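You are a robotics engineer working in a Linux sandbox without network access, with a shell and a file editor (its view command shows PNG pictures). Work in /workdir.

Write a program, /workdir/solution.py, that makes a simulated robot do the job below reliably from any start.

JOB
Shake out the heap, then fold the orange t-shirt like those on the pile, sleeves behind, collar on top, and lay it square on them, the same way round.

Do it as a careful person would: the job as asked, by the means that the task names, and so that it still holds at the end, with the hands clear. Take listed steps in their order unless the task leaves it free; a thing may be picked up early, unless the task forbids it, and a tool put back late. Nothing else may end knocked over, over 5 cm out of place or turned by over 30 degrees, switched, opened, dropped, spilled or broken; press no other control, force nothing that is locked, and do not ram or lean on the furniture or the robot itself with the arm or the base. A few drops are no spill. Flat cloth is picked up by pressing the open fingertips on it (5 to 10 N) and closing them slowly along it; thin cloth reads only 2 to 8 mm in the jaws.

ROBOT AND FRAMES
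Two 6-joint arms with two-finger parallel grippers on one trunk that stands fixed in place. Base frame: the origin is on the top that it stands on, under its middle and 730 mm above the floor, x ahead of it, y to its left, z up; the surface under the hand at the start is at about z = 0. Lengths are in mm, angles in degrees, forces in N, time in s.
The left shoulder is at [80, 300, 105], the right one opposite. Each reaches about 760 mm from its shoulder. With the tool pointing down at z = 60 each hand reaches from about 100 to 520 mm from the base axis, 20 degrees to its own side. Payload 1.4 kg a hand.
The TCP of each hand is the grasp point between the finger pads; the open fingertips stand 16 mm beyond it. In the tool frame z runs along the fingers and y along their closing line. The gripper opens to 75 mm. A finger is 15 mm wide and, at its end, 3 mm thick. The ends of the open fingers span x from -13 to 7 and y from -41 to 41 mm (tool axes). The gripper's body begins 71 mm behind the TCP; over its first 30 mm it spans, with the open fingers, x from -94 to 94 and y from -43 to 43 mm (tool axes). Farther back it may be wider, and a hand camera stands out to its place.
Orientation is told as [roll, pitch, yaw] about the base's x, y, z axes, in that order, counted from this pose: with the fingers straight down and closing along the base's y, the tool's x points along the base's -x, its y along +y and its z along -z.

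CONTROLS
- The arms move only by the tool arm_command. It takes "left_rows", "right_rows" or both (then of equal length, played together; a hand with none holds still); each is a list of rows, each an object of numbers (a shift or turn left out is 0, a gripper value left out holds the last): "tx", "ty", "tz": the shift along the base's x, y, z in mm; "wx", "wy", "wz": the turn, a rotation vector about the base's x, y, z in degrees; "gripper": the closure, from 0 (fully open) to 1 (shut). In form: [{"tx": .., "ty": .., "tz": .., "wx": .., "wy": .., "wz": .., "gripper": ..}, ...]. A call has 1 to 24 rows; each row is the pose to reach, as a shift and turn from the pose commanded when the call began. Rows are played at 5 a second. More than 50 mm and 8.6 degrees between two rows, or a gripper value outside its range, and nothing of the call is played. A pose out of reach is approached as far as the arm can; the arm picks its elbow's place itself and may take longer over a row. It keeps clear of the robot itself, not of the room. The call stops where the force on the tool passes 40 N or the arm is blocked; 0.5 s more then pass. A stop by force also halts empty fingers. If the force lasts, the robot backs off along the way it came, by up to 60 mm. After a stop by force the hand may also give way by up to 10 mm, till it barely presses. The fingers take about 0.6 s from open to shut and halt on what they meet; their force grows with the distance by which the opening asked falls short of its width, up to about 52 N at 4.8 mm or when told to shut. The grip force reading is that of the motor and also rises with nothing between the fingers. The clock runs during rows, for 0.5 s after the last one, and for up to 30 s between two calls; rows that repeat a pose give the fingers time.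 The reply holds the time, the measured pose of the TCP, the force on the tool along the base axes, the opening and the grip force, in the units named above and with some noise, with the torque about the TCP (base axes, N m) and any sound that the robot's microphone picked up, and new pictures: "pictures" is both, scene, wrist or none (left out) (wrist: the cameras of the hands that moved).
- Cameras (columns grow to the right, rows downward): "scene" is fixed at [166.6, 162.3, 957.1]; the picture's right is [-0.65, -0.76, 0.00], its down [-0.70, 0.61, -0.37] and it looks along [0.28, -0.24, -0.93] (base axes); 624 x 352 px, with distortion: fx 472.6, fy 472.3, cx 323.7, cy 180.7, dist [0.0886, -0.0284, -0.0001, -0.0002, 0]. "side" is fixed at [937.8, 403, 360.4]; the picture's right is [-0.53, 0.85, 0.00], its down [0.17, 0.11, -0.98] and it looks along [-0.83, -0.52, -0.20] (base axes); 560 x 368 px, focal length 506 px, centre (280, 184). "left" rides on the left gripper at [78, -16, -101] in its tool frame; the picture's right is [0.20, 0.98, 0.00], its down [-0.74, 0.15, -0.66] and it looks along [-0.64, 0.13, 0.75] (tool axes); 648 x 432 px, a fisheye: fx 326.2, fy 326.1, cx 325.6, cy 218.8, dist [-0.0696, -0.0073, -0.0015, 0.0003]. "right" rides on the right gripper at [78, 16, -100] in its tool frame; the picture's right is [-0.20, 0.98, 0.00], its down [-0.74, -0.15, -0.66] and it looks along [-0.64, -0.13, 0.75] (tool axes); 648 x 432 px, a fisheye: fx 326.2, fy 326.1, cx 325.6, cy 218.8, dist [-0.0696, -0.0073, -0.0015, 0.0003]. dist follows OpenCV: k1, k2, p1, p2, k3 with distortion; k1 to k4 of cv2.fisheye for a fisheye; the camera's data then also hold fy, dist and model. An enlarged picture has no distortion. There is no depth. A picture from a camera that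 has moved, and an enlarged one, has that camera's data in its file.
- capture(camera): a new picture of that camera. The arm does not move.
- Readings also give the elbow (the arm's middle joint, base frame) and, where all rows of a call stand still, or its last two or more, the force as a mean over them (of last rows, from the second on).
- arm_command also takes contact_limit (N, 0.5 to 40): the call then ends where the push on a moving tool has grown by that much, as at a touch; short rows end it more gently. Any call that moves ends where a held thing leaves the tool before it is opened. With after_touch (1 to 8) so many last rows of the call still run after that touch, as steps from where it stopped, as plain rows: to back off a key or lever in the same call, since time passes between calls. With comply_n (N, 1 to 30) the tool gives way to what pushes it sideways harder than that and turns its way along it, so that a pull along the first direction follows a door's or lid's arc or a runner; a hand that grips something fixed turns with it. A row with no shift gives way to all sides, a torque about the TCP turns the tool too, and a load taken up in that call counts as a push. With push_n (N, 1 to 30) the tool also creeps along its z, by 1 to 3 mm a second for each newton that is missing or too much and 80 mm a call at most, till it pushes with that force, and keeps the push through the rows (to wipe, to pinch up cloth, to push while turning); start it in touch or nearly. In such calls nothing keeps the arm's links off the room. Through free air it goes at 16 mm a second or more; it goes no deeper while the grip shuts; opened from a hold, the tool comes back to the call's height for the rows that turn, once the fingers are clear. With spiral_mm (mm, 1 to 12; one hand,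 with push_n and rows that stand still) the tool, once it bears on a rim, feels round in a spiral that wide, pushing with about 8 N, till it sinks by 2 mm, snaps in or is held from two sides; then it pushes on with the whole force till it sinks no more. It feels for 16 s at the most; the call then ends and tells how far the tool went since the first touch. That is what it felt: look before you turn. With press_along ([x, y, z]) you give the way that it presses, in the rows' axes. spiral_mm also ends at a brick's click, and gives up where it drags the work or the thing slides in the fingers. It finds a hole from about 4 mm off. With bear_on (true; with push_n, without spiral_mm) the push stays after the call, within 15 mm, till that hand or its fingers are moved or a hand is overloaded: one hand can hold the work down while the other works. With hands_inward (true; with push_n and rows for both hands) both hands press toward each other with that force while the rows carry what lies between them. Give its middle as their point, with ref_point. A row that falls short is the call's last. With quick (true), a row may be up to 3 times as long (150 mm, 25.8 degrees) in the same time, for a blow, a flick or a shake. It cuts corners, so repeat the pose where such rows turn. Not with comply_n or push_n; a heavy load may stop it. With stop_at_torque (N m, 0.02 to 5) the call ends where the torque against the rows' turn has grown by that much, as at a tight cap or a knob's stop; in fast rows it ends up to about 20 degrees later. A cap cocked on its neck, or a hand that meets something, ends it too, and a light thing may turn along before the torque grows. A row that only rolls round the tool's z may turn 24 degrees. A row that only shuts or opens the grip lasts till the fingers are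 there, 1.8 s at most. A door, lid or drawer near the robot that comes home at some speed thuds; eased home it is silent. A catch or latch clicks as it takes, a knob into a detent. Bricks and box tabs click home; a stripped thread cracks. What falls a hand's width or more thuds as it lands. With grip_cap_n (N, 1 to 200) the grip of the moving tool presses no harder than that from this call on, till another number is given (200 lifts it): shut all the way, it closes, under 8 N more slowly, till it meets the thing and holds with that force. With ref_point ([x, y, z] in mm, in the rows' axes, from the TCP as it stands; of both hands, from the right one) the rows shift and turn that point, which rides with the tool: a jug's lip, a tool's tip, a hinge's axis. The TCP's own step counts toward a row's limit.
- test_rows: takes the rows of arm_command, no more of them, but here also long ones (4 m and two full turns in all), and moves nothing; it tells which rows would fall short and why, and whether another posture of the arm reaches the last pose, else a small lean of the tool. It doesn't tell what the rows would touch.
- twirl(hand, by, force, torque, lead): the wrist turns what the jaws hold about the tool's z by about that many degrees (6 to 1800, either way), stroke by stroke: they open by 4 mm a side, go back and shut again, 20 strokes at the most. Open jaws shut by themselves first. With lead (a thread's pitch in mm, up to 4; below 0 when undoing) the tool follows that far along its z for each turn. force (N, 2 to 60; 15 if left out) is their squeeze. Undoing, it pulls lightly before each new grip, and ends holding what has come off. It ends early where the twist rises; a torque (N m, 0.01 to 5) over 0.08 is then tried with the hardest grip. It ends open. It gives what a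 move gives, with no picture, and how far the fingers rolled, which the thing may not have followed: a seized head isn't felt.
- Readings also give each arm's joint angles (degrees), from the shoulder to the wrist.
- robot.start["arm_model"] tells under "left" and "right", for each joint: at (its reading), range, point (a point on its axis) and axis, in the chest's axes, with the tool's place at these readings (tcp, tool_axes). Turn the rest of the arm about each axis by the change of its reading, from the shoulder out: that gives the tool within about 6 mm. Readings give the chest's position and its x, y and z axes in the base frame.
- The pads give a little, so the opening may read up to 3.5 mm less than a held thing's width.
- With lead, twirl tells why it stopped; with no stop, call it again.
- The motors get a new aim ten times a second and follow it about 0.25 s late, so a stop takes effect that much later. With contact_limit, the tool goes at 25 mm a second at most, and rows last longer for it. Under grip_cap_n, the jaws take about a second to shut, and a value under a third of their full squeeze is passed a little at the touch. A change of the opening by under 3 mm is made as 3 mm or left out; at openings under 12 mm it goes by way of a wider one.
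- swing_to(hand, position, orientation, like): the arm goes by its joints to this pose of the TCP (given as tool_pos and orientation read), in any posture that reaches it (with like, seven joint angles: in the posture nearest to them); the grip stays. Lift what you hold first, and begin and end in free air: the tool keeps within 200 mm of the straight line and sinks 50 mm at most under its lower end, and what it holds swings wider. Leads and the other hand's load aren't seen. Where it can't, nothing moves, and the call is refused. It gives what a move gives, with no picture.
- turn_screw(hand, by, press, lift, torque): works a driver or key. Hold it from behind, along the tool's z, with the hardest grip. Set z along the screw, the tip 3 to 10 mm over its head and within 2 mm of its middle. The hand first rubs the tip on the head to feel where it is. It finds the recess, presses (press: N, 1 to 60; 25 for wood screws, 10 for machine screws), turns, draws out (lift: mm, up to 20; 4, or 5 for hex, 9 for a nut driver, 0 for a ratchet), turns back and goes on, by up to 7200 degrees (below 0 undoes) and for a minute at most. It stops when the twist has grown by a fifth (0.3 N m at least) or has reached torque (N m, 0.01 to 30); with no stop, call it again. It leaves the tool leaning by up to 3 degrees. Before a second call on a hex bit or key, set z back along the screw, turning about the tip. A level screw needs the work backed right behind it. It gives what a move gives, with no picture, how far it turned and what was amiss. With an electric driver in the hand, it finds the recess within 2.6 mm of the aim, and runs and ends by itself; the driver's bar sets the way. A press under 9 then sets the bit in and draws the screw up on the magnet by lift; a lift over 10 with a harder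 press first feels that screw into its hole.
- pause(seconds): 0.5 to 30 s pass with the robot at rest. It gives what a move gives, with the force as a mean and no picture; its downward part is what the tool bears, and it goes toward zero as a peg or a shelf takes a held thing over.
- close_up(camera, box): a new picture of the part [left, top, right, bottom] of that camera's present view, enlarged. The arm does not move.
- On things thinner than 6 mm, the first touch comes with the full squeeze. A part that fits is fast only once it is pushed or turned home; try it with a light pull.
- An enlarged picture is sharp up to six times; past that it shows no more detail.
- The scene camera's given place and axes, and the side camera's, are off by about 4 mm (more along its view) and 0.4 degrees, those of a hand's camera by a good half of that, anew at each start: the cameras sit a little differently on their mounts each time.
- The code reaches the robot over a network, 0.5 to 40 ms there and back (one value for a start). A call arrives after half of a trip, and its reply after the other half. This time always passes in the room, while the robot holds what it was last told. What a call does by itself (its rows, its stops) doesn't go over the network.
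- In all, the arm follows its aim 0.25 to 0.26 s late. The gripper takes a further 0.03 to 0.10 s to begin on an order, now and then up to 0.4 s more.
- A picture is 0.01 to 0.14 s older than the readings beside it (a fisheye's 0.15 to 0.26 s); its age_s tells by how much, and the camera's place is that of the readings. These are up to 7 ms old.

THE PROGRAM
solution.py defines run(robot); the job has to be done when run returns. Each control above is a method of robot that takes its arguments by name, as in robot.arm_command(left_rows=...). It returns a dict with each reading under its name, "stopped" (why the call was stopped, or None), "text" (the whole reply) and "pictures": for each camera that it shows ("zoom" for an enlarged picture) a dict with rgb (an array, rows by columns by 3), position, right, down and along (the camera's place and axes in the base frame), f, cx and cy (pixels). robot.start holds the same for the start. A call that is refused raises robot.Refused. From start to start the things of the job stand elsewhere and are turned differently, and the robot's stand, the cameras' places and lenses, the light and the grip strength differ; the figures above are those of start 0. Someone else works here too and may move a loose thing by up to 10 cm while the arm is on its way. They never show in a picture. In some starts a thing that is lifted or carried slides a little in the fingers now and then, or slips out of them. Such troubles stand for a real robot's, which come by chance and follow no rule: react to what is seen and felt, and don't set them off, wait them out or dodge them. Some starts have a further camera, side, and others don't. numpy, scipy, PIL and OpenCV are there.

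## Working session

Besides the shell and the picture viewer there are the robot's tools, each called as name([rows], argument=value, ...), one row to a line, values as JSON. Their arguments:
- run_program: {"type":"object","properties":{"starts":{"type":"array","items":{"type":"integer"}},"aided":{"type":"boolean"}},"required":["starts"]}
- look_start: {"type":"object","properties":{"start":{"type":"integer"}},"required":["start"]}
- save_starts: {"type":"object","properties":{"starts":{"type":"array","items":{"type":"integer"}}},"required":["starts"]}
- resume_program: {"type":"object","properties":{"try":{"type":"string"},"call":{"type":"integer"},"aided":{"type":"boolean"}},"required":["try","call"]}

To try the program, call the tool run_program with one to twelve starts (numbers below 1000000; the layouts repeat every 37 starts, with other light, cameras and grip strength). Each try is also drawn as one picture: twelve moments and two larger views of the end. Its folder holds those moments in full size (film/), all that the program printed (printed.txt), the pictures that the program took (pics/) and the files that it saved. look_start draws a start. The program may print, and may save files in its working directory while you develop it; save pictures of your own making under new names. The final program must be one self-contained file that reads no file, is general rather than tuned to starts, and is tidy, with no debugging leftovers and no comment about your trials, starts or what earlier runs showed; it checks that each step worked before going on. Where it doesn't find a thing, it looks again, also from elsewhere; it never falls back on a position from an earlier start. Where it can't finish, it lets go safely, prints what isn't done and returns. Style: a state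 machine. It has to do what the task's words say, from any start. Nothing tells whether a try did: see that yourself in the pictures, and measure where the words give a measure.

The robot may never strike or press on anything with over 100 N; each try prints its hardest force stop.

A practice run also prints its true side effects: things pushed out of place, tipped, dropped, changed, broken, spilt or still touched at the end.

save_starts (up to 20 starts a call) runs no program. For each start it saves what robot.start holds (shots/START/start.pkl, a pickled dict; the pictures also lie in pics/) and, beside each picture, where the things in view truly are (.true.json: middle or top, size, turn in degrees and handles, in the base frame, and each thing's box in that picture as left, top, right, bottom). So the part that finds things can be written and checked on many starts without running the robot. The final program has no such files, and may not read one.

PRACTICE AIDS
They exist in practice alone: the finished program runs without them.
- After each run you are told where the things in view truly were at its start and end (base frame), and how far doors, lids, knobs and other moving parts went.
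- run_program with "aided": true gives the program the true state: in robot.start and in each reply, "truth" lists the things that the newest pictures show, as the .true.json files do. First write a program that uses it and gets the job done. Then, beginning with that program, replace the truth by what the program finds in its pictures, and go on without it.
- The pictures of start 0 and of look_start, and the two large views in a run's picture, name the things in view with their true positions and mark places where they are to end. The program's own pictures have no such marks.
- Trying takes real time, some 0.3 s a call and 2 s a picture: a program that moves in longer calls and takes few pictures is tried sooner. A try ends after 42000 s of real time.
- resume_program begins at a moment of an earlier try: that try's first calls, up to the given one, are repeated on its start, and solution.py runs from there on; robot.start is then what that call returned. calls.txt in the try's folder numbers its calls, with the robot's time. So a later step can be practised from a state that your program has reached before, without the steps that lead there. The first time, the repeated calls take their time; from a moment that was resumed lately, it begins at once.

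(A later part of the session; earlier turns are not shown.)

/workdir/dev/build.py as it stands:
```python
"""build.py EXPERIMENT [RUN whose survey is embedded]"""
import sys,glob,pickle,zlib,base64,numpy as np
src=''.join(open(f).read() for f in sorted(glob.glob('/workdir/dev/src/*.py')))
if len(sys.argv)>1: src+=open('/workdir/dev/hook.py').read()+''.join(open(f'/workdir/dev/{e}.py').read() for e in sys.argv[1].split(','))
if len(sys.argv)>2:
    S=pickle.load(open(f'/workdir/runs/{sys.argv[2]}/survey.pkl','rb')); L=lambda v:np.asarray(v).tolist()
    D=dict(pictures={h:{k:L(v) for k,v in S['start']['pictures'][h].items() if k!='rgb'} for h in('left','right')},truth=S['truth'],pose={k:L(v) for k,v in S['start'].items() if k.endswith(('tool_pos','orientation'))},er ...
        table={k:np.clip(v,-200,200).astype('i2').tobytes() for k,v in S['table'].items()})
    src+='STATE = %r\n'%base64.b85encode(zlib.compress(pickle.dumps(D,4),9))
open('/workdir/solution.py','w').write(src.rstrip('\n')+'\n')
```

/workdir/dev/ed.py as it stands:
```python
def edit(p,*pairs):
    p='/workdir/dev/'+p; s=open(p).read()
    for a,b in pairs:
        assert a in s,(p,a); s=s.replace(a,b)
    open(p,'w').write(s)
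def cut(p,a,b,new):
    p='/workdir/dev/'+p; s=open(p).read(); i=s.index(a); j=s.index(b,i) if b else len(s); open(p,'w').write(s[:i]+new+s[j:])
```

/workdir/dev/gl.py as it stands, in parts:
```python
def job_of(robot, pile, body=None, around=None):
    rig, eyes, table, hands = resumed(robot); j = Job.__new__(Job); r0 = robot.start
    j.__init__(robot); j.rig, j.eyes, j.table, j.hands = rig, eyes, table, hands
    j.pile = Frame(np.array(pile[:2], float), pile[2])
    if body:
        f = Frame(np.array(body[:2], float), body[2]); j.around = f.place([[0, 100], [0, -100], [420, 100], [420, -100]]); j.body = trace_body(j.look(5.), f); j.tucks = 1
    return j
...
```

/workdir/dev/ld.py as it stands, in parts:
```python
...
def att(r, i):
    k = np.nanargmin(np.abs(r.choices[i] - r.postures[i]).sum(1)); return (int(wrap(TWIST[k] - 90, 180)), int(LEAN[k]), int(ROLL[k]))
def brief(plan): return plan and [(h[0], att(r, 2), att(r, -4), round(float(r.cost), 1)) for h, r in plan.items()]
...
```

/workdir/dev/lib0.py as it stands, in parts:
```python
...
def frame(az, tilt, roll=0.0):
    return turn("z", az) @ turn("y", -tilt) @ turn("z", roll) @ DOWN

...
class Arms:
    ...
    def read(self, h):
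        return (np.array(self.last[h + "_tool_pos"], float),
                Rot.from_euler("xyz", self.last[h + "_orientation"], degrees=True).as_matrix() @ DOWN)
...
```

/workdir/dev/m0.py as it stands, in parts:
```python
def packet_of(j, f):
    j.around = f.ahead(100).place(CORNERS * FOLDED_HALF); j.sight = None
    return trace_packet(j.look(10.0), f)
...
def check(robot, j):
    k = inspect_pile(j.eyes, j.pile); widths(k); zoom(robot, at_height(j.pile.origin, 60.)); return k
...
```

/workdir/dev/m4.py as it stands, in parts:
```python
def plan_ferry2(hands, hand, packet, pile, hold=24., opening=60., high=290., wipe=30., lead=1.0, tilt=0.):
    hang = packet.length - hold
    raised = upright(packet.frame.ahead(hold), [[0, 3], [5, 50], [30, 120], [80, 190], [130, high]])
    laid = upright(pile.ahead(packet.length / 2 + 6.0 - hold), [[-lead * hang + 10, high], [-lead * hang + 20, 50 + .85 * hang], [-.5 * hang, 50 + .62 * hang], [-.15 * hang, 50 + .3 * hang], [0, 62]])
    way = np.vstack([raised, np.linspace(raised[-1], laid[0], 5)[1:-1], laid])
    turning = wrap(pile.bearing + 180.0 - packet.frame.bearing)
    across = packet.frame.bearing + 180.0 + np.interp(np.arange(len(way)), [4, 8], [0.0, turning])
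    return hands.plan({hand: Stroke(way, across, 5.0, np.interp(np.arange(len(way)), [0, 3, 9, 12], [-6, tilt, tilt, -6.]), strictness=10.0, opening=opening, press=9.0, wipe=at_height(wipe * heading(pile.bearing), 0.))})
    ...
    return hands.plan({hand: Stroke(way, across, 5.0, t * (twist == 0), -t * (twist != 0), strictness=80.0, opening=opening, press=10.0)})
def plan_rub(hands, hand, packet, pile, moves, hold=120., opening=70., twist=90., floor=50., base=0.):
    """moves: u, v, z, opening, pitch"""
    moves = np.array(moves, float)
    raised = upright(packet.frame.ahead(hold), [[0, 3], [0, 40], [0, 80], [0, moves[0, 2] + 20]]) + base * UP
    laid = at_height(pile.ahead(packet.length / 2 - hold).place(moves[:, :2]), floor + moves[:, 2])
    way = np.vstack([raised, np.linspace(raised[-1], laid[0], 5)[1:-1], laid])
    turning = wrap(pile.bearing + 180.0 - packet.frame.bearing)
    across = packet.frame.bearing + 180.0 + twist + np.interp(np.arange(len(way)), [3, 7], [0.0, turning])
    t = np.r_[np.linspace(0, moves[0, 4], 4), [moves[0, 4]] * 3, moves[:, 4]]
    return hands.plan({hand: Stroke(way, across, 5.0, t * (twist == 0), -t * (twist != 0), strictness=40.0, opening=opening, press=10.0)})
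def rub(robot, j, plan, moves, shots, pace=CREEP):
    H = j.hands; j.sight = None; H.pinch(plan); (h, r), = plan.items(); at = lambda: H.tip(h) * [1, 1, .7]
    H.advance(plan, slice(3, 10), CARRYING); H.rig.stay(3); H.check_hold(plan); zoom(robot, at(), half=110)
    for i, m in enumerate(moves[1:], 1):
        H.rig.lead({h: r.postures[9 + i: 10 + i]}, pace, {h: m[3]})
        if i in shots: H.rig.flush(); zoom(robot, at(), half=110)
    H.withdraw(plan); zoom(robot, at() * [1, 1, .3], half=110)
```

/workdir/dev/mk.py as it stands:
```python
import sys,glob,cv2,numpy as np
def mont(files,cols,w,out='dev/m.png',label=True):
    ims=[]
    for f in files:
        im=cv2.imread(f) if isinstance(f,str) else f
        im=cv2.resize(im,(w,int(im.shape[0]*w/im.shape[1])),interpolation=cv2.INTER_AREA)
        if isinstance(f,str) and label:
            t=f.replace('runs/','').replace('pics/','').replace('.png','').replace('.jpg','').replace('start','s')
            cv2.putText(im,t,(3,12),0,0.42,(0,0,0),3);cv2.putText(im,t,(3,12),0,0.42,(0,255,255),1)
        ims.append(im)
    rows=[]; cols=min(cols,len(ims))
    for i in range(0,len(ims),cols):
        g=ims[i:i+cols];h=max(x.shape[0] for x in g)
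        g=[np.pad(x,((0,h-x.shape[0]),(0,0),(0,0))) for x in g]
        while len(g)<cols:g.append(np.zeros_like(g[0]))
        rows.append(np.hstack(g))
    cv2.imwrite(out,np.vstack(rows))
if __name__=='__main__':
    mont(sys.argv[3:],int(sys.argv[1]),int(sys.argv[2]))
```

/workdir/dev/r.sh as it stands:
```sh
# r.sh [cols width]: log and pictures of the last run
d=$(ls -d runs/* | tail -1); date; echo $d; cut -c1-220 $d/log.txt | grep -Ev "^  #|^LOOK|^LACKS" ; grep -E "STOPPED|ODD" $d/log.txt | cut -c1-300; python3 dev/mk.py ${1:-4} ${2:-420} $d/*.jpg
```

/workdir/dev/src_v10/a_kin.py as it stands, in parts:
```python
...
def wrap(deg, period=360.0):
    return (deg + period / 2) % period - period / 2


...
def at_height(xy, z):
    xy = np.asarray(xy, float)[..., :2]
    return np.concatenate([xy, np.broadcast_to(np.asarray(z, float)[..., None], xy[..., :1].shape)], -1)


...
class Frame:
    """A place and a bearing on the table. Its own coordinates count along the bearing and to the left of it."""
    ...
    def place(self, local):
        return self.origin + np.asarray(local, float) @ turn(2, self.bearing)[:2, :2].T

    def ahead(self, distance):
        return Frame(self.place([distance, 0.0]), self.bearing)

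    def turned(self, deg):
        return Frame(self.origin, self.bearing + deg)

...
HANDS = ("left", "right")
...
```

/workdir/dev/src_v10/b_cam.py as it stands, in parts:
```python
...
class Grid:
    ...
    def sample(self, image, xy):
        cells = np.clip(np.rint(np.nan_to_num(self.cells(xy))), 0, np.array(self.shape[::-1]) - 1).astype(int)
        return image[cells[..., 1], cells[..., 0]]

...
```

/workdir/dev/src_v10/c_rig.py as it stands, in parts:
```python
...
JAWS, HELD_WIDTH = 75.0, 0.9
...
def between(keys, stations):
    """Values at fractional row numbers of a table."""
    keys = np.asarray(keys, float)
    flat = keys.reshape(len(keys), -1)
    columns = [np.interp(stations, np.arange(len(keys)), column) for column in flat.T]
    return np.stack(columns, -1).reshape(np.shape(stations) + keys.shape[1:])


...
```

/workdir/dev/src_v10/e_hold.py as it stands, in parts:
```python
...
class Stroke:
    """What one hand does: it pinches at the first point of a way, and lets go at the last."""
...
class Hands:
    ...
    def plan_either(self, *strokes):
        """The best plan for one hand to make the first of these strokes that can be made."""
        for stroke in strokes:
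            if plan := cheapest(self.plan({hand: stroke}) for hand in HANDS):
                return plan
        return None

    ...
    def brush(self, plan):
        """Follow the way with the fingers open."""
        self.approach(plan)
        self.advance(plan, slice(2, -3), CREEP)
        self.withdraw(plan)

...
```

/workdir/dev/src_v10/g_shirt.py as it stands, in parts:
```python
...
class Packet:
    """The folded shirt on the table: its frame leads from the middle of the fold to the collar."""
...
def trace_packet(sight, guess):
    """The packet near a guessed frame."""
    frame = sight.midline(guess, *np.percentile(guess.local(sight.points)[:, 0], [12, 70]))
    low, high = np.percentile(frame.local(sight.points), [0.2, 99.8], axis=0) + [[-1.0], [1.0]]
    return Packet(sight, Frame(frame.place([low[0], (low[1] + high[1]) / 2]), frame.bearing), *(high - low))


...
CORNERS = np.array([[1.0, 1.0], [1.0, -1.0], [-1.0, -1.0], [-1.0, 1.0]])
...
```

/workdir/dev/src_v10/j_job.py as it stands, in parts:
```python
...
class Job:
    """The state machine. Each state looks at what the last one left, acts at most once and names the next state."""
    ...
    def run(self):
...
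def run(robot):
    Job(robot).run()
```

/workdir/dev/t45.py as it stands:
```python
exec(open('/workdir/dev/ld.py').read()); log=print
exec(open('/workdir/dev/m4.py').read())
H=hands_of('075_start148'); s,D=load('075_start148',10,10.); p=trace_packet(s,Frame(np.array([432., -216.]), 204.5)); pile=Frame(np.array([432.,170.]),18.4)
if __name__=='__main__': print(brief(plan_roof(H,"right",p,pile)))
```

View /workdir/dev/m.png

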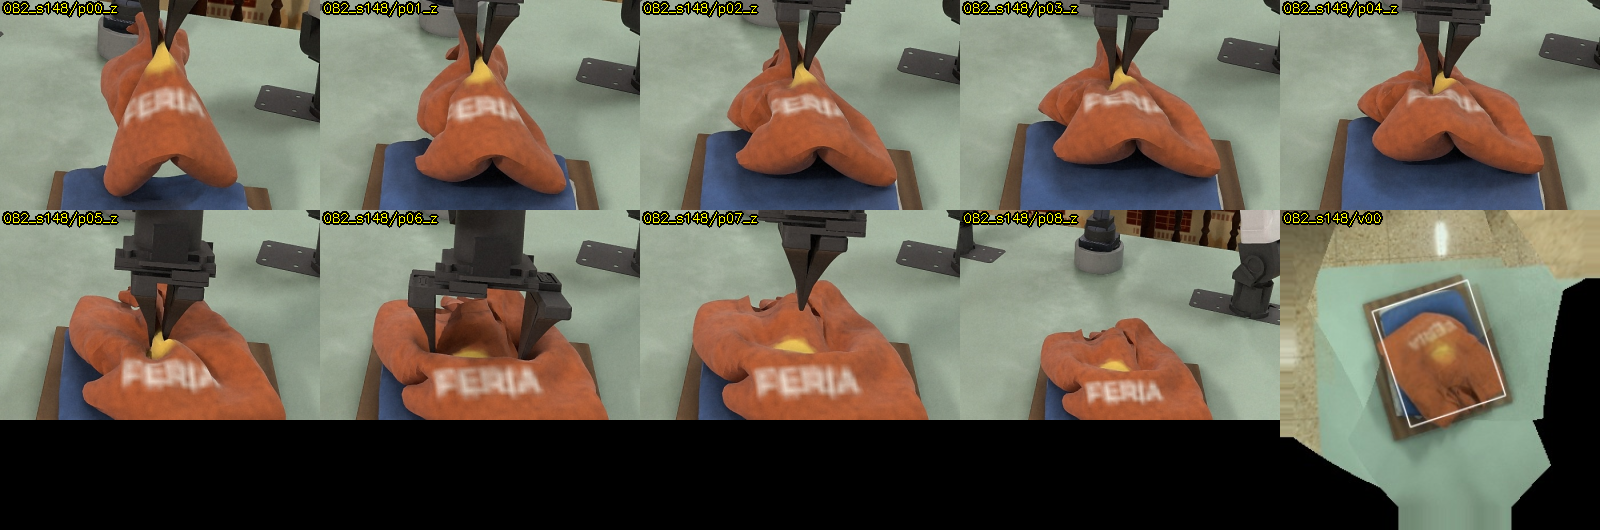

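```bash
cd /workdir/dev; cat > m2.py <<'E'
def on_pile(k):
    return trace_packet(k.sight, k.pile.turned(180.))
def main(robot):
    if robot.start['time_s'] < 1: return Job(robot).run()
    j = job_of(robot, (432, 170, 18.4)); p = Packet(None, Frame(np.array([432., -216.]), 204.5), 232., 201.); g = Frame(np.array([290., -140.]), -35.)
    rub(robot, j, plan_rub(j.hands, 'right', p, g, M, floor=0.), M, (), PACE); p = packet_of(j, g.ahead(110).turned(180.))
    rub(robot, j, plan_rub(j.hands, 'left', p, j.pile, M), M, SHOTS, PACE); on_pile(check(robot, j))
PACE = 33.; SHOTS = (4, 6, 8, 10, 14)
Z = [110, 85, 75, 66, 57, 48, 39, 30, 22, 15, 10, 10, 10, 10, 10, 12]; O = [0] * 11 + [20, 38, 56, 75, 75]; A = [0] + [32] * 9 + [28, 24, 20, 16, 10, 0]
M = [[a * (-1) ** i, 0, z, o, 0] for i, (z, o, a) in enumerate(zip(Z, O, A))]
E
cat > t46.py <<'E'
__name__='x'; exec(open('/workdir/dev/t45.py').read()); exec(open('/workdir/dev/m2.py').read())
g = Frame(np.array([290., -140.]), -35.)
print(brief(plan_rub(H,'right',p,g,M,floor=0.)), brief(plan_rub(H,'left',Packet(None,g.ahead(116).turned(180),232,200),pile,M)), H.table.grid.sample(H.table.room,g.place(CORNERS*[145,100])))
E
python3 t46.py; cd ..; python3 dev/build.py m0,trace,gl,x1,m1,m4,m2 075_start148; python3 -c "import solution"
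```

```text
[('r', (0, 0, 0), (0, 0, 0), 0.0)] [('l', (0, -20, 0), (0, -20, 0), 2.0)] [170.9 227.2  60.5  98.9]
```

resume_program(try="075_start148", call=230, aided=true)

```text
start 148: the program ran to its end; ended at 457 s after 51 calls; force stops 0; side effects: none; picture: runs/083_start148/film.png
truly, at the start (base frame, mm): orange t-shirt middle [396.0, -240.0, 32.0], its own corners (two of the hem, then the upper outer ends) [[386.0, -284.0, 2.0], [380.0, -221.0, 1.0], [374.0, -143.0, 1.0], [458.0, -262.0, 1.0]], the middle of its top edge [379.0, -210.0, 51.0], 20% lying open; folded blue t-shirt middle [431.0, 169.0, 39.0], turned 108.0 degrees; folded white t-shirt middle [429.0, 171.0, 18.0], turned 105.0 degrees; linen board middle [431.0, 175.0, 4.0], turned 107.0 degrees; small wash basket middle [172.0, -657.0, 33.0], turned 94.0 degrees
truly, at the end (base frame, mm): orange t-shirt middle [443.0, 165.0, 68.0], its own corners (two of the hem, then the upper outer ends) [[391.0, 138.0, 86.0], [406.0, 165.0, 78.0], [378.0, 73.0, 52.0], [431.0, 179.0, 89.0]], the middle of its top edge [354.0, 120.0, 63.0], 21% lying open; folded blue t-shirt middle [431.0, 169.0, 39.0], turned 108.0 degrees; folded white t-shirt middle [429.0, 171.0, 18.0], turned 105.0 degrees; linen board middle [431.0, 175.0, 4.0], turned 107.0 degrees
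```

```bash
cd /workdir; sh dev/r.sh 6 270
```

```text
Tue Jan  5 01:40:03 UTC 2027
runs/083_start148
PINCH [('r', (0, 0, 0), (0, 0, 0), 0.0)] [0]
PACKET [380, -180] 151.4 [230, 193] short -8 fill 0.94
PINCH [('l', (0, -20, 0), (0, -20, 0), 2.0)] [0]
OVERHANG far,left,near,right [-3, -20, -11, -12] b [5, 11, 3, 4] skew 6 fill 0.82 collar -11 5.0 flaw 1.29 True 109.0
NOTE sides [49, 74, 63, 59, 62] [68, 76, 78, 74, 82]
PACKET [537, 204] 200.7 [210, 149] short 16 fill 0.87
```

View /workdir/dev/m.png

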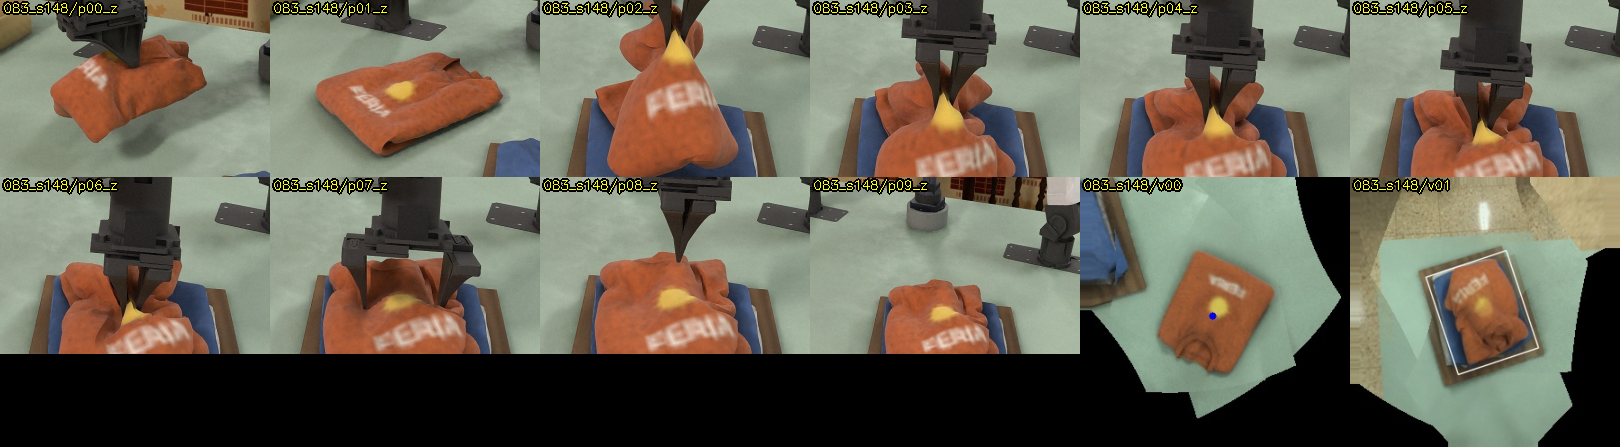

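```bash
cd /workdir; for n in 078 079 081 083; do echo == $n; grep -A6 "^PINCH" runs/${n}_start148/log.txt | grep -v LOOK | cut -c1-150 | head -15; done; python3 dev/mk.py 3 530 runs/078_start148/p01_z.jpg runs/079_start148/p00_z.jpg runs/081_start148/p00_z.jpg runs/083_start148/p00_z.jpg runs/083_start148/p01_z.jpg runs/083_start148/p02_z.jpg
```

```text
== 078
PINCH [('r', (0, -30, 0), (0, -50, 0), 16.3)] [0]
  #8 t=407.0 (+5.6, 24 rows, real 36) l [178, 504, 340] F[0, 1, -2] w0.0 r [321, -270, 17] F[-3, 0, 12] w45.6  
  #9 t=408.9 (+1.9, 4 rows, real 61) l [178, 504, 340] F[-1, -1, -1] w0.0 r [326, -270, 17] F[-1, 1, 13] w8.4  
  #10 t=409.6 (+0.7, 1 rows, real 72) l [178, 504, 340] F[0, 1, -1] w0.0 r [326, -270, 20] F[0, 0, 1] w8.4  
  #13 t=414.7 (+5.1, 23 rows, real 147) l [178, 504, 340] F[0, 1, -1] w0.0 r [417, 156, 171] F[0, -1, 0] w8.4  
  #16 t=416.3 (+1.6, 5 rows, real 173) l [178, 504, 340] F[-1, 0, -2] w0.0 r [423, 164, 87] F[2, 3, 3] w8.4  
WIDTHS [8.4]
--
PINCH [('l', (0, 0, 0), (0, 0, 0), 0.0)] [-6]
  #33 t=437.1 (+5.7, 24 rows, real 269) l [408, 197, 74] F[1, 0, 8] w10.0 r [178, -503, 344] F[0, 0, 1] w0.0  
  #34 t=437.8 (+0.7, 1 rows, real 285) l [407, 196, 78] F[0, 0, 2] w9.6 r [178, -503, 344] F[1, 0, -1] w0.0  
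  #37 t=439.4 (+1.6, 5 rows, real 316) l [394, 232, 84] F[2, 0, 1] w9.6 r [178, -503, 344] F[1, 0, 2] w0.0  
WIDTHS [9.6]
  #40 t=441.9 (+2.5, 7 rows, real 344) l [383, 263, 140] F[0, 0, 0] w0.0 r [178, -503, 344] F[0, 0, 0] w0.0  
  #43 t=444.1 (+2.2, 8 rows, real 347) l [583, 294, 309] F[-1, 0, -2] w0.0 r [178, -503, 344] F[1, 0, 1] w0.0  
== 079
PINCH [('r', (0, -10, 0), (0, -10, 0), 0.5)] [0]
  #8 t=407.6 (+6.2, 24 rows, real 43) l [178, 503, 341] F[0, 1, -2] w0.0 r [321, -271, 21] F[-1, 1, 11] w25.2  
  #9 t=408.6 (+1.0, 2 rows, real 56) l [178, 503, 341] F[-1, -1, -1] w0.0 r [322, -271, 21] F[3, 2, 13] w9.2  
  #10 t=409.3 (+0.7, 1 rows, real 66) l [178, 503, 341] F[0, 0, -1] w0.0 r [323, -271, 24] F[0, 0, 3] w8.8  
  #11 t=412.2 (+2.9, 12 rows, real 110) l [178, 503, 341] F[0, -1, -1] w0.0 r [370, -129, 129] F[-1, -1, -1] w8.8  
  #14 t=415.7 (+3.5, 15 rows, real 161) l [178, 503, 341] F[0, 0, -1] w0.0 r [348, -136, 77] F[2, 0, 0] w8.8  
  #17 t=418.1 (+2.4, 9 rows, real 197) l [178, 503, 341] F[0, -1, -1] w0.0 r [396, -116, 55] F[-3, -2, -1] w8.8  
== 081
PINCH [('l', (0, -20, 0), (0, -20, 0), 2.0)] [0]
  #1 t=438.2 (+6.1, 24 rows, real 40) l [408, 142, 73] F[-1, 0, 8] w13.6 r [182, -504, 343] F[1, 0, 0] w0.0  
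  #2 t=438.9 (+0.7, 1 rows, real 52) l [409, 142, 73] F[-1, 2, 10] w8.4 r [182, -504, 343] F[0, 0, 1] w0.0  
  #3 t=439.7 (+0.8, 1 rows, real 64) l [410, 142, 76] F[0, 1, 1] w8.0 r [182, -504, 343] F[0, 0, 1] w0.0  
  #4 t=442.2 (+2.5, 10 rows, real 96) l [418, 163, 184] F[0, -1, -1] w8.0 r [182, -504, 343] F[0, 0, 0] w0.0  
  #7 t=444.5 (+2.3, 9 rows, real 128) l [459, 177, 133] F[-2, 1, -1] w8.0 r [182, -504, 343] F[1, 0, 2] w0.0  
  #10 t=445.7 (+1.2, 3 rows, real 144) l [381, 150, 122] F[0, 0, 0] w8.0 r [182, -504, 343] F[1, 0, 0] w0.0  
== 083
PINCH [('r', (0, 0, 0), (0, 0, 0), 0.0)] [0]
  #1 t=399.2 (+6.1, 24 rows, real 43) l [178, 504, 341] F[0, -1, -1] w0.0 r [320, -269, 23] F[2, 0, 9] w9.2  
  #2 t=400.0 (+0.8, 1 rows, real 58) l [178, 504, 341] F[-1, 0, 0] w0.0 r [321, -270, 25] F[0, 0, 3] w8.8  
  #3 t=404.1 (+4.1, 18 rows, real 132) l [178, 504, 341] F[1, 0, -2] w0.0 r [287, -141, 127] F[1, 0, 0] w8.8  
  #6 t=409.4 (+5.3, 24 rows, real 228) l [178, 504, 341] F[-1, 0, 0] w0.0 r [300, -150, 29] F[-1, 0, 1] w37.6  
  #7 t=412.2 (+2.8, 9 rows, real 248) l [178, 504, 341] F[0, 0, -1] w0.0 r [287, -142, 132] F[0, 0, 0] w0.0  
  #10 t=415.4 (+3.2, 13 rows, real 252) l [178, 504, 341] F[0, 0, 0] w0.0 r [426, -160, 256] F[-1, -1, 0] w0.0  
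--
PINCH [('l', (0, -20, 0), (0, -20, 0), 2.0)] [0]
  #17 t=427.4 (+6.2, 24 rows, real 295) l [263, -127, 27] F[0, 0, 9] w36.0 r [178, -502, 342] F[-1, 0, 0] w0.0  
  #18 t=428.9 (+1.5, 3 rows, real 320) l [264, -127, 26] F[-1, 1, 12] w9.6 r [178, -502, 342] F[0, 0, -2] w0.0  
  #19 t=429.6 (+0.7, 1 rows, real 333) l [264, -128, 30] F[-1, 3, 1] w9.6 r [178, -502, 342] F[0, 0, -1] w0.0  
  #20 t=433.8 (+4.2, 18 rows, real 407) l [416, 162, 180] F[1, 0, -1] w9.2 r [178, -502, 342] F[0, 0, 0] w0.0  
  #23 t=436.1 (+2.3, 9 rows, real 452) l [447, 172, 128] F[-3, 1, -2] w9.2 r [178, -502, 342] F[-1, 1, 0] w0.0  
  #26 t=437.7 (+1.6, 5 rows, real 485) l [446, 173, 112] F[-3, 1, -1] w9.2 r [178, -502, 342] F[0, 0, -2] w0.0  
```

View /workdir/dev/m.png

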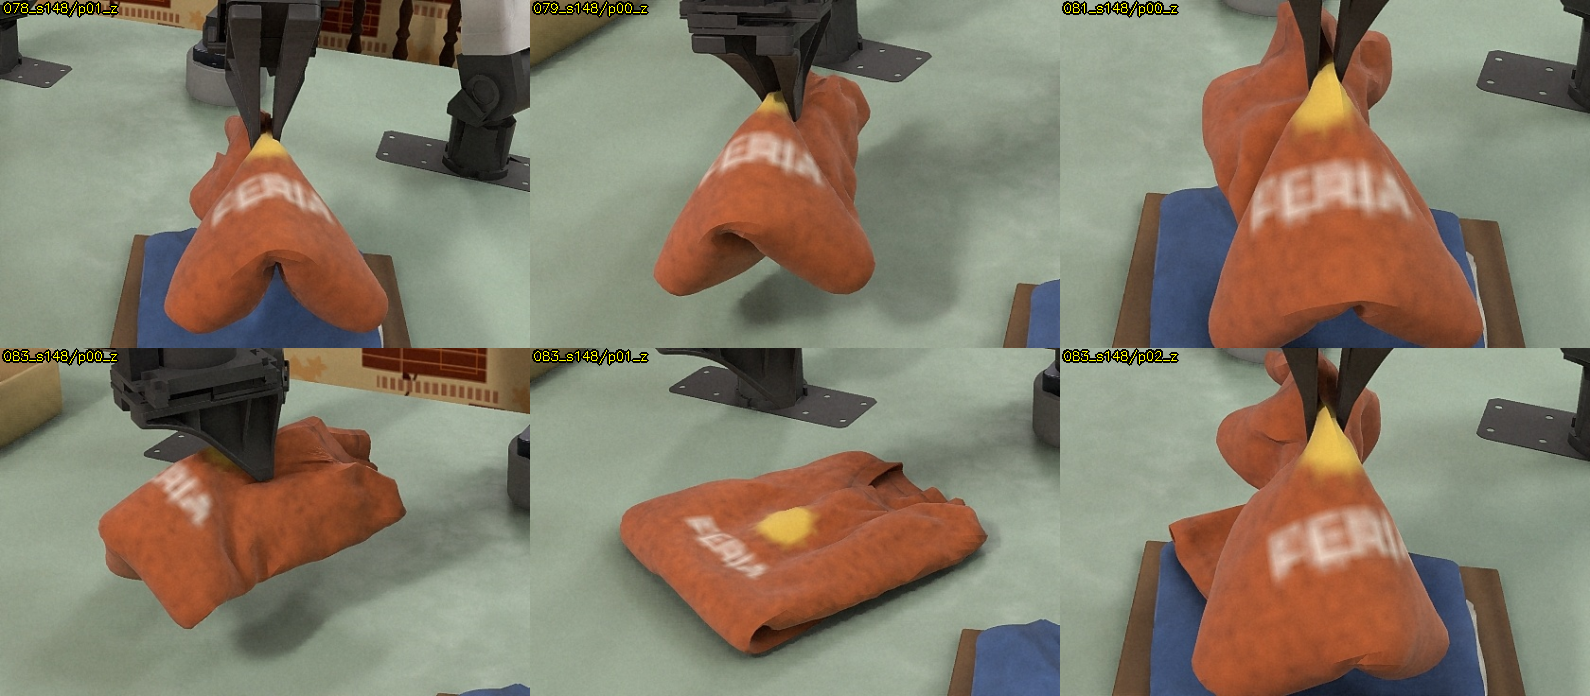

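```bash
cd /workdir/dev; python3 - <<'E'
s=open('m2.py').read()
a=s.index("    rub(robot, j, plan_rub(j.hands, 'right'"); b=s.index("PACE = 33.")
s=s[:a]+"    rub(robot, j, plan_rub(j.hands, 'right', p, j.pile.ahead(-12), M), M, SHOTS, PACE); on_pile(check(robot, j))\n"+s[b:]
open('m2.py','w').write(s)
E
cat > t46.py <<'E'
__name__='x'; exec(open('/workdir/dev/t45.py').read()); exec(open('/workdir/dev/m2.py').read())
for d in (0,-12,-25):
  for t in (0,10):
    r=plan_rub(H,'right',p,pile.ahead(d).turned(t),M); print(d,t,brief(r),[att(r['right'],i)[1:] for i in range(2,22)])
E
python3 t46.py
```

```text
0 0 [('r', (0, -30, 0), (0, -40, 15), 19.2)] [(-30, 0), (-30, 0), (-30, 0), (-30, 0), (-30, 0), (-30, 0), (-40, 0), (-50, 15), (-50, 15), (-50, 15), (-50, 15), (-50, 15), (-40, 15), (-40, 15), (-40, 15), (-40, 15), (-40, 15), (-40, 15), (-40, 15), (-40, 15)]
0 10 [('r', (0, -30, 0), (0, -50, 0), 16.8)] [(-30, 0), (-30, 0), (-30, 0), (-30, 0), (-30, 0), (-30, 0), (-40, 0), (-50, 0), (-50, 0), (-50, 0), (-50, 0), (-50, 0), (-50, 0), (-50, 0), (-50, 0), (-50, 0), (-50, 0), (-50, 0), (-50, 0), (-50, 0)]
-12 0 [('r', (0, -30, 0), (0, -40, 15), 14.0)] [(-30, 0), (-30, 0), (-30, 0), (-30, 0), (-30, 0), (-30, 0), (-30, 0), (-40, 15), (-40, 15), (-40, 15), (-40, 15), (-40, 15), (-40, 15), (-40, 15), (-40, 15), (-40, 15), (-40, 15), (-40, 15), (-40, 15), (-40, 15)]
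-12 10 [('r', (0, -30, 0), (0, -40, 0), 14.4)] [(-30, 0), (-30, 0), (-30, 0), (-30, 0), (-30, 0), (-30, 0), (-40, 0), (-50, 0), (-50, 0), (-50, 0), (-50, 0), (-50, 0), (-50, 0), (-50, 0), (-50, 0), (-50, 0), (-40, 0), (-40, 0), (-40, 0), (-40, 0)]
-25 0 [('r', (0, -30, 0), (0, -40, 15), 14.0)] [(-30, 0), (-30, 0), (-30, 0), (-30, 0), (-30, 0), (-30, 0), (-30, 0), (-40, 15), (-40, 15), (-40, 15), (-40, 15), (-40, 15), (-40, 15), (-40, 15), (-40, 15), (-40, 15), (-40, 15), (-40, 15), (-40, 15), (-40, 15)]
-25 10 [('r', (0, -30, 0), (0, -40, 15), 14.0)] [(-30, 0), (-30, 0), (-30, 0), (-30, 0), (-30, 0), (-30, 0), (-30, 0), (-40, 15), (-40, 15), (-40, 15), (-40, 15), (-40, 15), (-40, 15), (-40, 15), (-40, 15), (-40, 15), (-40, 15), (-40, 15), (-40, 15), (-40, 15)]
```

```bash
cd /workdir/dev; sed -i 's/j.pile.ahead(-12)/j.pile.turned(10)/' m2.py; cd ..; python3 dev/build.py m0,trace,gl,x1,m1,m4,m2 075_start148; python3 -c "import solution"
```

```text
(no output)
```

resume_program(try="075_start148", call=230, aided=true)

```text
start 148: the program ran to its end; ended at 434 s after 35 calls; force stops 0; side effects: none; picture: runs/084_start148/film.png
truly, at the start (base frame, mm): orange t-shirt middle [396.0, -240.0, 32.0], its own corners (two of the hem, then the upper outer ends) [[386.0, -284.0, 2.0], [380.0, -221.0, 1.0], [374.0, -143.0, 1.0], [458.0, -262.0, 1.0]], the middle of its top edge [379.0, -210.0, 51.0], 20% lying open; folded blue t-shirt middle [431.0, 169.0, 39.0], turned 108.0 degrees; folded white t-shirt middle [429.0, 171.0, 18.0], turned 105.0 degrees; linen board middle [431.0, 175.0, 4.0], turned 107.0 degrees; small wash basket middle [172.0, -657.0, 33.0], turned 94.0 degrees
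truly, at the end (base frame, mm): orange t-shirt middle [445.0, 183.0, 69.0], its own corners (two of the hem, then the upper outer ends) [[406.0, 124.0, 66.0], [403.0, 164.0, 76.0], [391.0, 187.0, 59.0], [428.0, 176.0, 91.0]], the middle of its top edge [371.0, 100.0, 62.0], 23% lying open; folded blue t-shirt middle [431.0, 169.0, 39.0], turned 108.0 degrees; folded white t-shirt middle [429.0, 171.0, 18.0], turned 105.0 degrees; linen board middle [431.0, 175.0, 4.0], turned 107.0 degrees
```

```bash
cd /workdir; sh dev/r.sh 5 320
```

```text
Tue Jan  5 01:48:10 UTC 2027
runs/084_start148
PINCH [('r', (0, -30, 0), (0, -50, 0), 16.8)] [0]
OVERHANG far,left,near,right [7, 9, -9, 10] b [4, 4, 8, 17] skew 7 fill 0.69 collar -31 3.5 flaw 1.57 True 107.0
NOTE sides [103, 99, 91, 79, 64] [62, 56, 91, 102, 57]
PACKET [531, 236] 214.3 [211, 178] short 31 fill 0.85
```

View /workdir/dev/m.png

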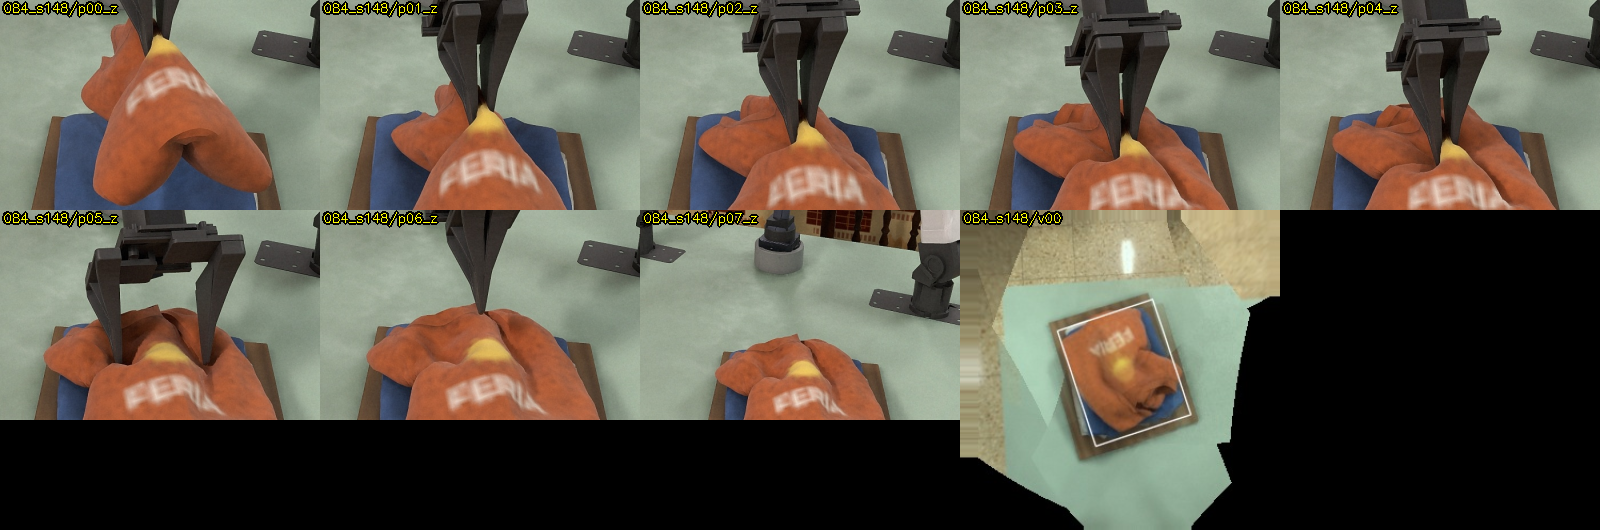

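```bash
cd /workdir/dev; cat > m2.py <<'E'
def on_pile(k):
    return trace_packet(k.sight, k.pile.turned(180.))
def main(robot):
    if robot.start['time_s'] < 1: return Job(robot).run()
    j = job_of(robot, (432, 170, 18.4)); p = Packet(None, Frame(np.array([432., -216.]), 204.5), 232., 201.)
    rub(robot, j, plan_rub(j.hands, HAND, p, j.pile, M, **V), M, SHOTS, PACE); on_pile(check(robot, j))
PACE = 22.; SHOTS = (2, 3, 4, 5, 7); HAND = 'left'; V = dict(twist=0., hold=135., opening=75.)
M = [[90, 0, 150, 0, -25], [85, 0, 100, 0, -25], [40, 0, 60, 0, -25], [0, 0, 36, 0, -25], [-40, 0, 20, 0, -15], [0, 0, 12, 0, 0], [0, 0, 10, 35, 0], [0, 0, 9, 75, 0]]
E
cat > t46.py <<'E'
__name__='x'; exec(open('/workdir/dev/t45.py').read()); exec(open('/workdir/dev/m2.py').read())
for h in HANDS:
    r=plan_rub(H,h,p,pile,M,**V); print(brief(r),r and [att(r[h],i) for i in range(2,9+len(M))])
E
python3 t46.py
```

```text
[('l', (0, -40, 0), (0, -40, 15), 20.5)] [(0, -40, 0), (0, -40, 0), (0, -40, 0), (0, -50, 0), (0, -50, 0), (0, -50, 0), (0, -50, 0), (0, -50, 15), (0, -50, 15), (0, -40, 15), (0, -40, 15), (0, -40, 15), (0, -40, 15), (0, -40, 15), (0, -40, 15)]
[('r', (0, 10, 0), (0, -30, -45), 63.2)] [(0, 10, 0), (0, 10, 0), (0, 10, -15), (0, 10, -30), (0, 0, -45), (0, -10, -45), (0, -20, -60), (0, -30, -75), (0, -30, -75), (0, -30, -60), (0, -30, -45), (0, -30, -45), (0, -30, -45), (0, -30, -45), (0, -30, -45)]
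```

```bash
cd /workdir/dev; cat >> m4.py <<'E'
def plan_slide(hands, packet, goal):
    a = packet.frame.ahead(packet.length / 2 - 15); b = goal.ahead(15); s = np.linspace(0, 1, 6)
    return hands.plan_either(Stroke(at_height(between([a.origin, b.origin], s), 4.), a.bearing + 90 + s * wrap(b.bearing + 180 - a.bearing), 5., strictness=20., opening=JAWS))
E
python3 - <<'E'
from ed import *
edit('m2.py',("    rub(robot","    g = Frame(np.array([290., -130.]), 10.); j.hands.brush(plan_slide(j.hands, p, g)); p = packet_of(j, g.ahead(110).turned(180.))\n    rub(robot"))
edit('t46.py',("for h in HANDS:","g = Frame(np.array([290., -130.]), 10.); print(brief(plan_slide(H,p,g)),H.table.grid.sample(H.table.room,g.place(CORNERS*[116,100]))); p=Packet(None,g.ahead(116).turned(180),232,200)\nfor h in HANDS:"))
E
python3 t46.py; cd ..; python3 dev/build.py m0,trace,gl,x1,m1,m4,m2 075_start148; python3 -c "import solution"
```

```text
[('r', (0, 0, 0), (0, 0, 0), 0.0)] [ 53.3 213.   99.  130.1]
[('l', (0, -30, 0), (0, -30, 30), 15.5)] [(0, -30, 0), (0, -30, 0), (0, -30, 0), (0, -30, 0), (0, -30, 0), (0, -30, 15), (0, -30, 30), (0, -30, 30), (0, -30, 30), (0, -30, 30), (0, -30, 30), (0, -30, 30), (0, -30, 30), (0, -30, 30), (0, -30, 30)]
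[('r', (0, -40, 0), (0, -60, -30), 50.3)] [(0, -40, 0), (0, -40, 0), (0, -50, 0), (0, -60, -15), (0, -60, -15), (0, -60, -15), (0, -60, -30), (0, -70, -45), (0, -70, -45), (0, -60, -30), (0, -60, -30), (0, -60, -30), (0, -60, -30), (0, -60, -30), (0, -60, -30)]
```

```bash
cd /workdir/dev; sed -i 's/plan_rub(j.hands, HAND, p, j.pile,/plan_rub(j.hands, HAND, p, j.pile.turned(180.),/' m2.py; sed -i 's/plan_rub(H,h,p,pile,/plan_rub(H,h,p,pile.turned(180.),/' t46.py; python3 - <<'E'
s=open('m4.py').read()
a=s.index('def plan_rub'); s=s[:a]+s[a:].replace("turning = wrap(pile.bearing + 180.0 - packet.frame.bearing)","turning = wrap(pile.bearing + 180.0 - packet.frame.bearing - 45) + 45",1); open('m4.py','w').write(s)
E
python3 t46.py; cd ..; python3 dev/build.py m0,trace,gl,x1,m1,m4,m2 075_start148; python3 -c "import solution"
```

```text
[('r', (0, 0, 0), (0, 0, 0), 0.0)] [ 53.3 213.   99.  130.1]
[('l', (0, -30, 0), (-15, 10, 0), 44.3)] [(0, -30, 0), (0, -30, 0), (0, -30, 0), (0, -30, 0), (-15, -20, 0), (-15, -10, 0), (-15, 0, 0), (-15, 10, 0), (-15, 10, 0), (-15, 10, 0), (-15, 10, 0), (-15, 10, 0), (-15, 10, 0), (-15, 10, 0), (-15, 10, 0)]
[('r', (0, 10, 0), (0, -50, -15), 71.7)] [(0, 10, 0), (0, 10, 0), (0, 10, 15), (0, 10, 30), (0, 0, 45), (0, -20, 30), (0, -30, 15), (0, -40, 0), (0, -40, 0), (0, -50, -15), (0, -50, -15), (0, -50, -15), (0, -50, -15), (0, -50, -15), (0, -50, -15)]
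```

```bash
cd /workdir/dev; sed -i 's/j.pile.turned(180.),/j.pile,/; s/\[290., -130.\]), 10./[265., -105.]), -60./; s/-25\]/-10]/g; s/-15\]/-10]/g' m2.py; sed -i 's/pile.turned(180.),/pile,/; s/\[290., -130.\]), 10./[265., -105.]), -60./' t46.py; python3 t46.py; cd ..; python3 dev/build.py m0,trace,gl,x1,m1,m4,m2 075_start148; python3 -c "import solution"
```

```text
[('r', (0, 0, 0), (0, 0, 0), 0.0)] [196.  141.   89.3  29.4]
[('l', (0, -10, 0), (0, -10, 30), 23.4)] [(0, -10, 0), (0, -10, 0), (0, -10, 15), (0, -10, 30), (0, -10, 30), (0, -10, 30), (0, -10, 30), (0, -10, 30), (0, -10, 30), (0, -10, 30), (0, -10, 30), (0, -10, 30), (0, -10, 30), (0, -10, 30), (0, -10, 30)]
[('r', (0, -30, 0), (0, -60, -30), 36.2)] [(0, -30, 0), (0, -30, 0), (0, -30, 0), (0, -30, 0), (0, -40, 0), (0, -50, 0), (0, -60, -15), (0, -70, -30), (0, -70, -30), (0, -60, -30), (0, -60, -30), (0, -60, -30), (0, -60, -30), (0, -60, -30), (0, -60, -30)]
```

```bash
cd /workdir/dev; sed -i 's/p, j.pile, M/p, j.pile.turned(180.), M/; s/-105.\]), -60./-105.]), 118./; s/-10\]/-25]/g' m2.py; sed -i 's/p,pile,M/p,pile.turned(180.),M/; s/-105.\]), -60./-105.]), 118./' t46.py; python3 t46.py; cd ..; python3 dev/build.py m0,trace,gl,x1,m1,m4,m2 075_start148; python3 -c "import solution"
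```

```text
[('r', (0, 0, 0), (0, 0, 0), 0.0)] [ 94.1  23.4 194.8 135. ]
[('l', (0, -10, 0), (0, -10, 0), 6.0)] [(0, -10, 0), (0, -10, 0), (0, -10, 0), (0, -10, 0), (0, -10, 0), (0, -10, 0), (0, -10, 0), (0, -10, 0), (0, -10, 0), (0, -10, 0), (0, -10, 0), (0, -10, 0), (0, -10, 0), (0, -10, 0), (0, -10, 0)]
[('r', (0, -30, 0), (0, -30, -30), 17.3)] [(0, -30, 0), (0, -30, 0), (0, -30, 0), (0, -30, -15), (0, -30, -15), (0, -30, -15), (0, -30, -15), (0, -30, -30), (0, -30, -30), (0, -30, -30), (0, -30, -30), (0, -30, -30), (0, -30, -30), (0, -30, -30), (0, -30, -30)]
```

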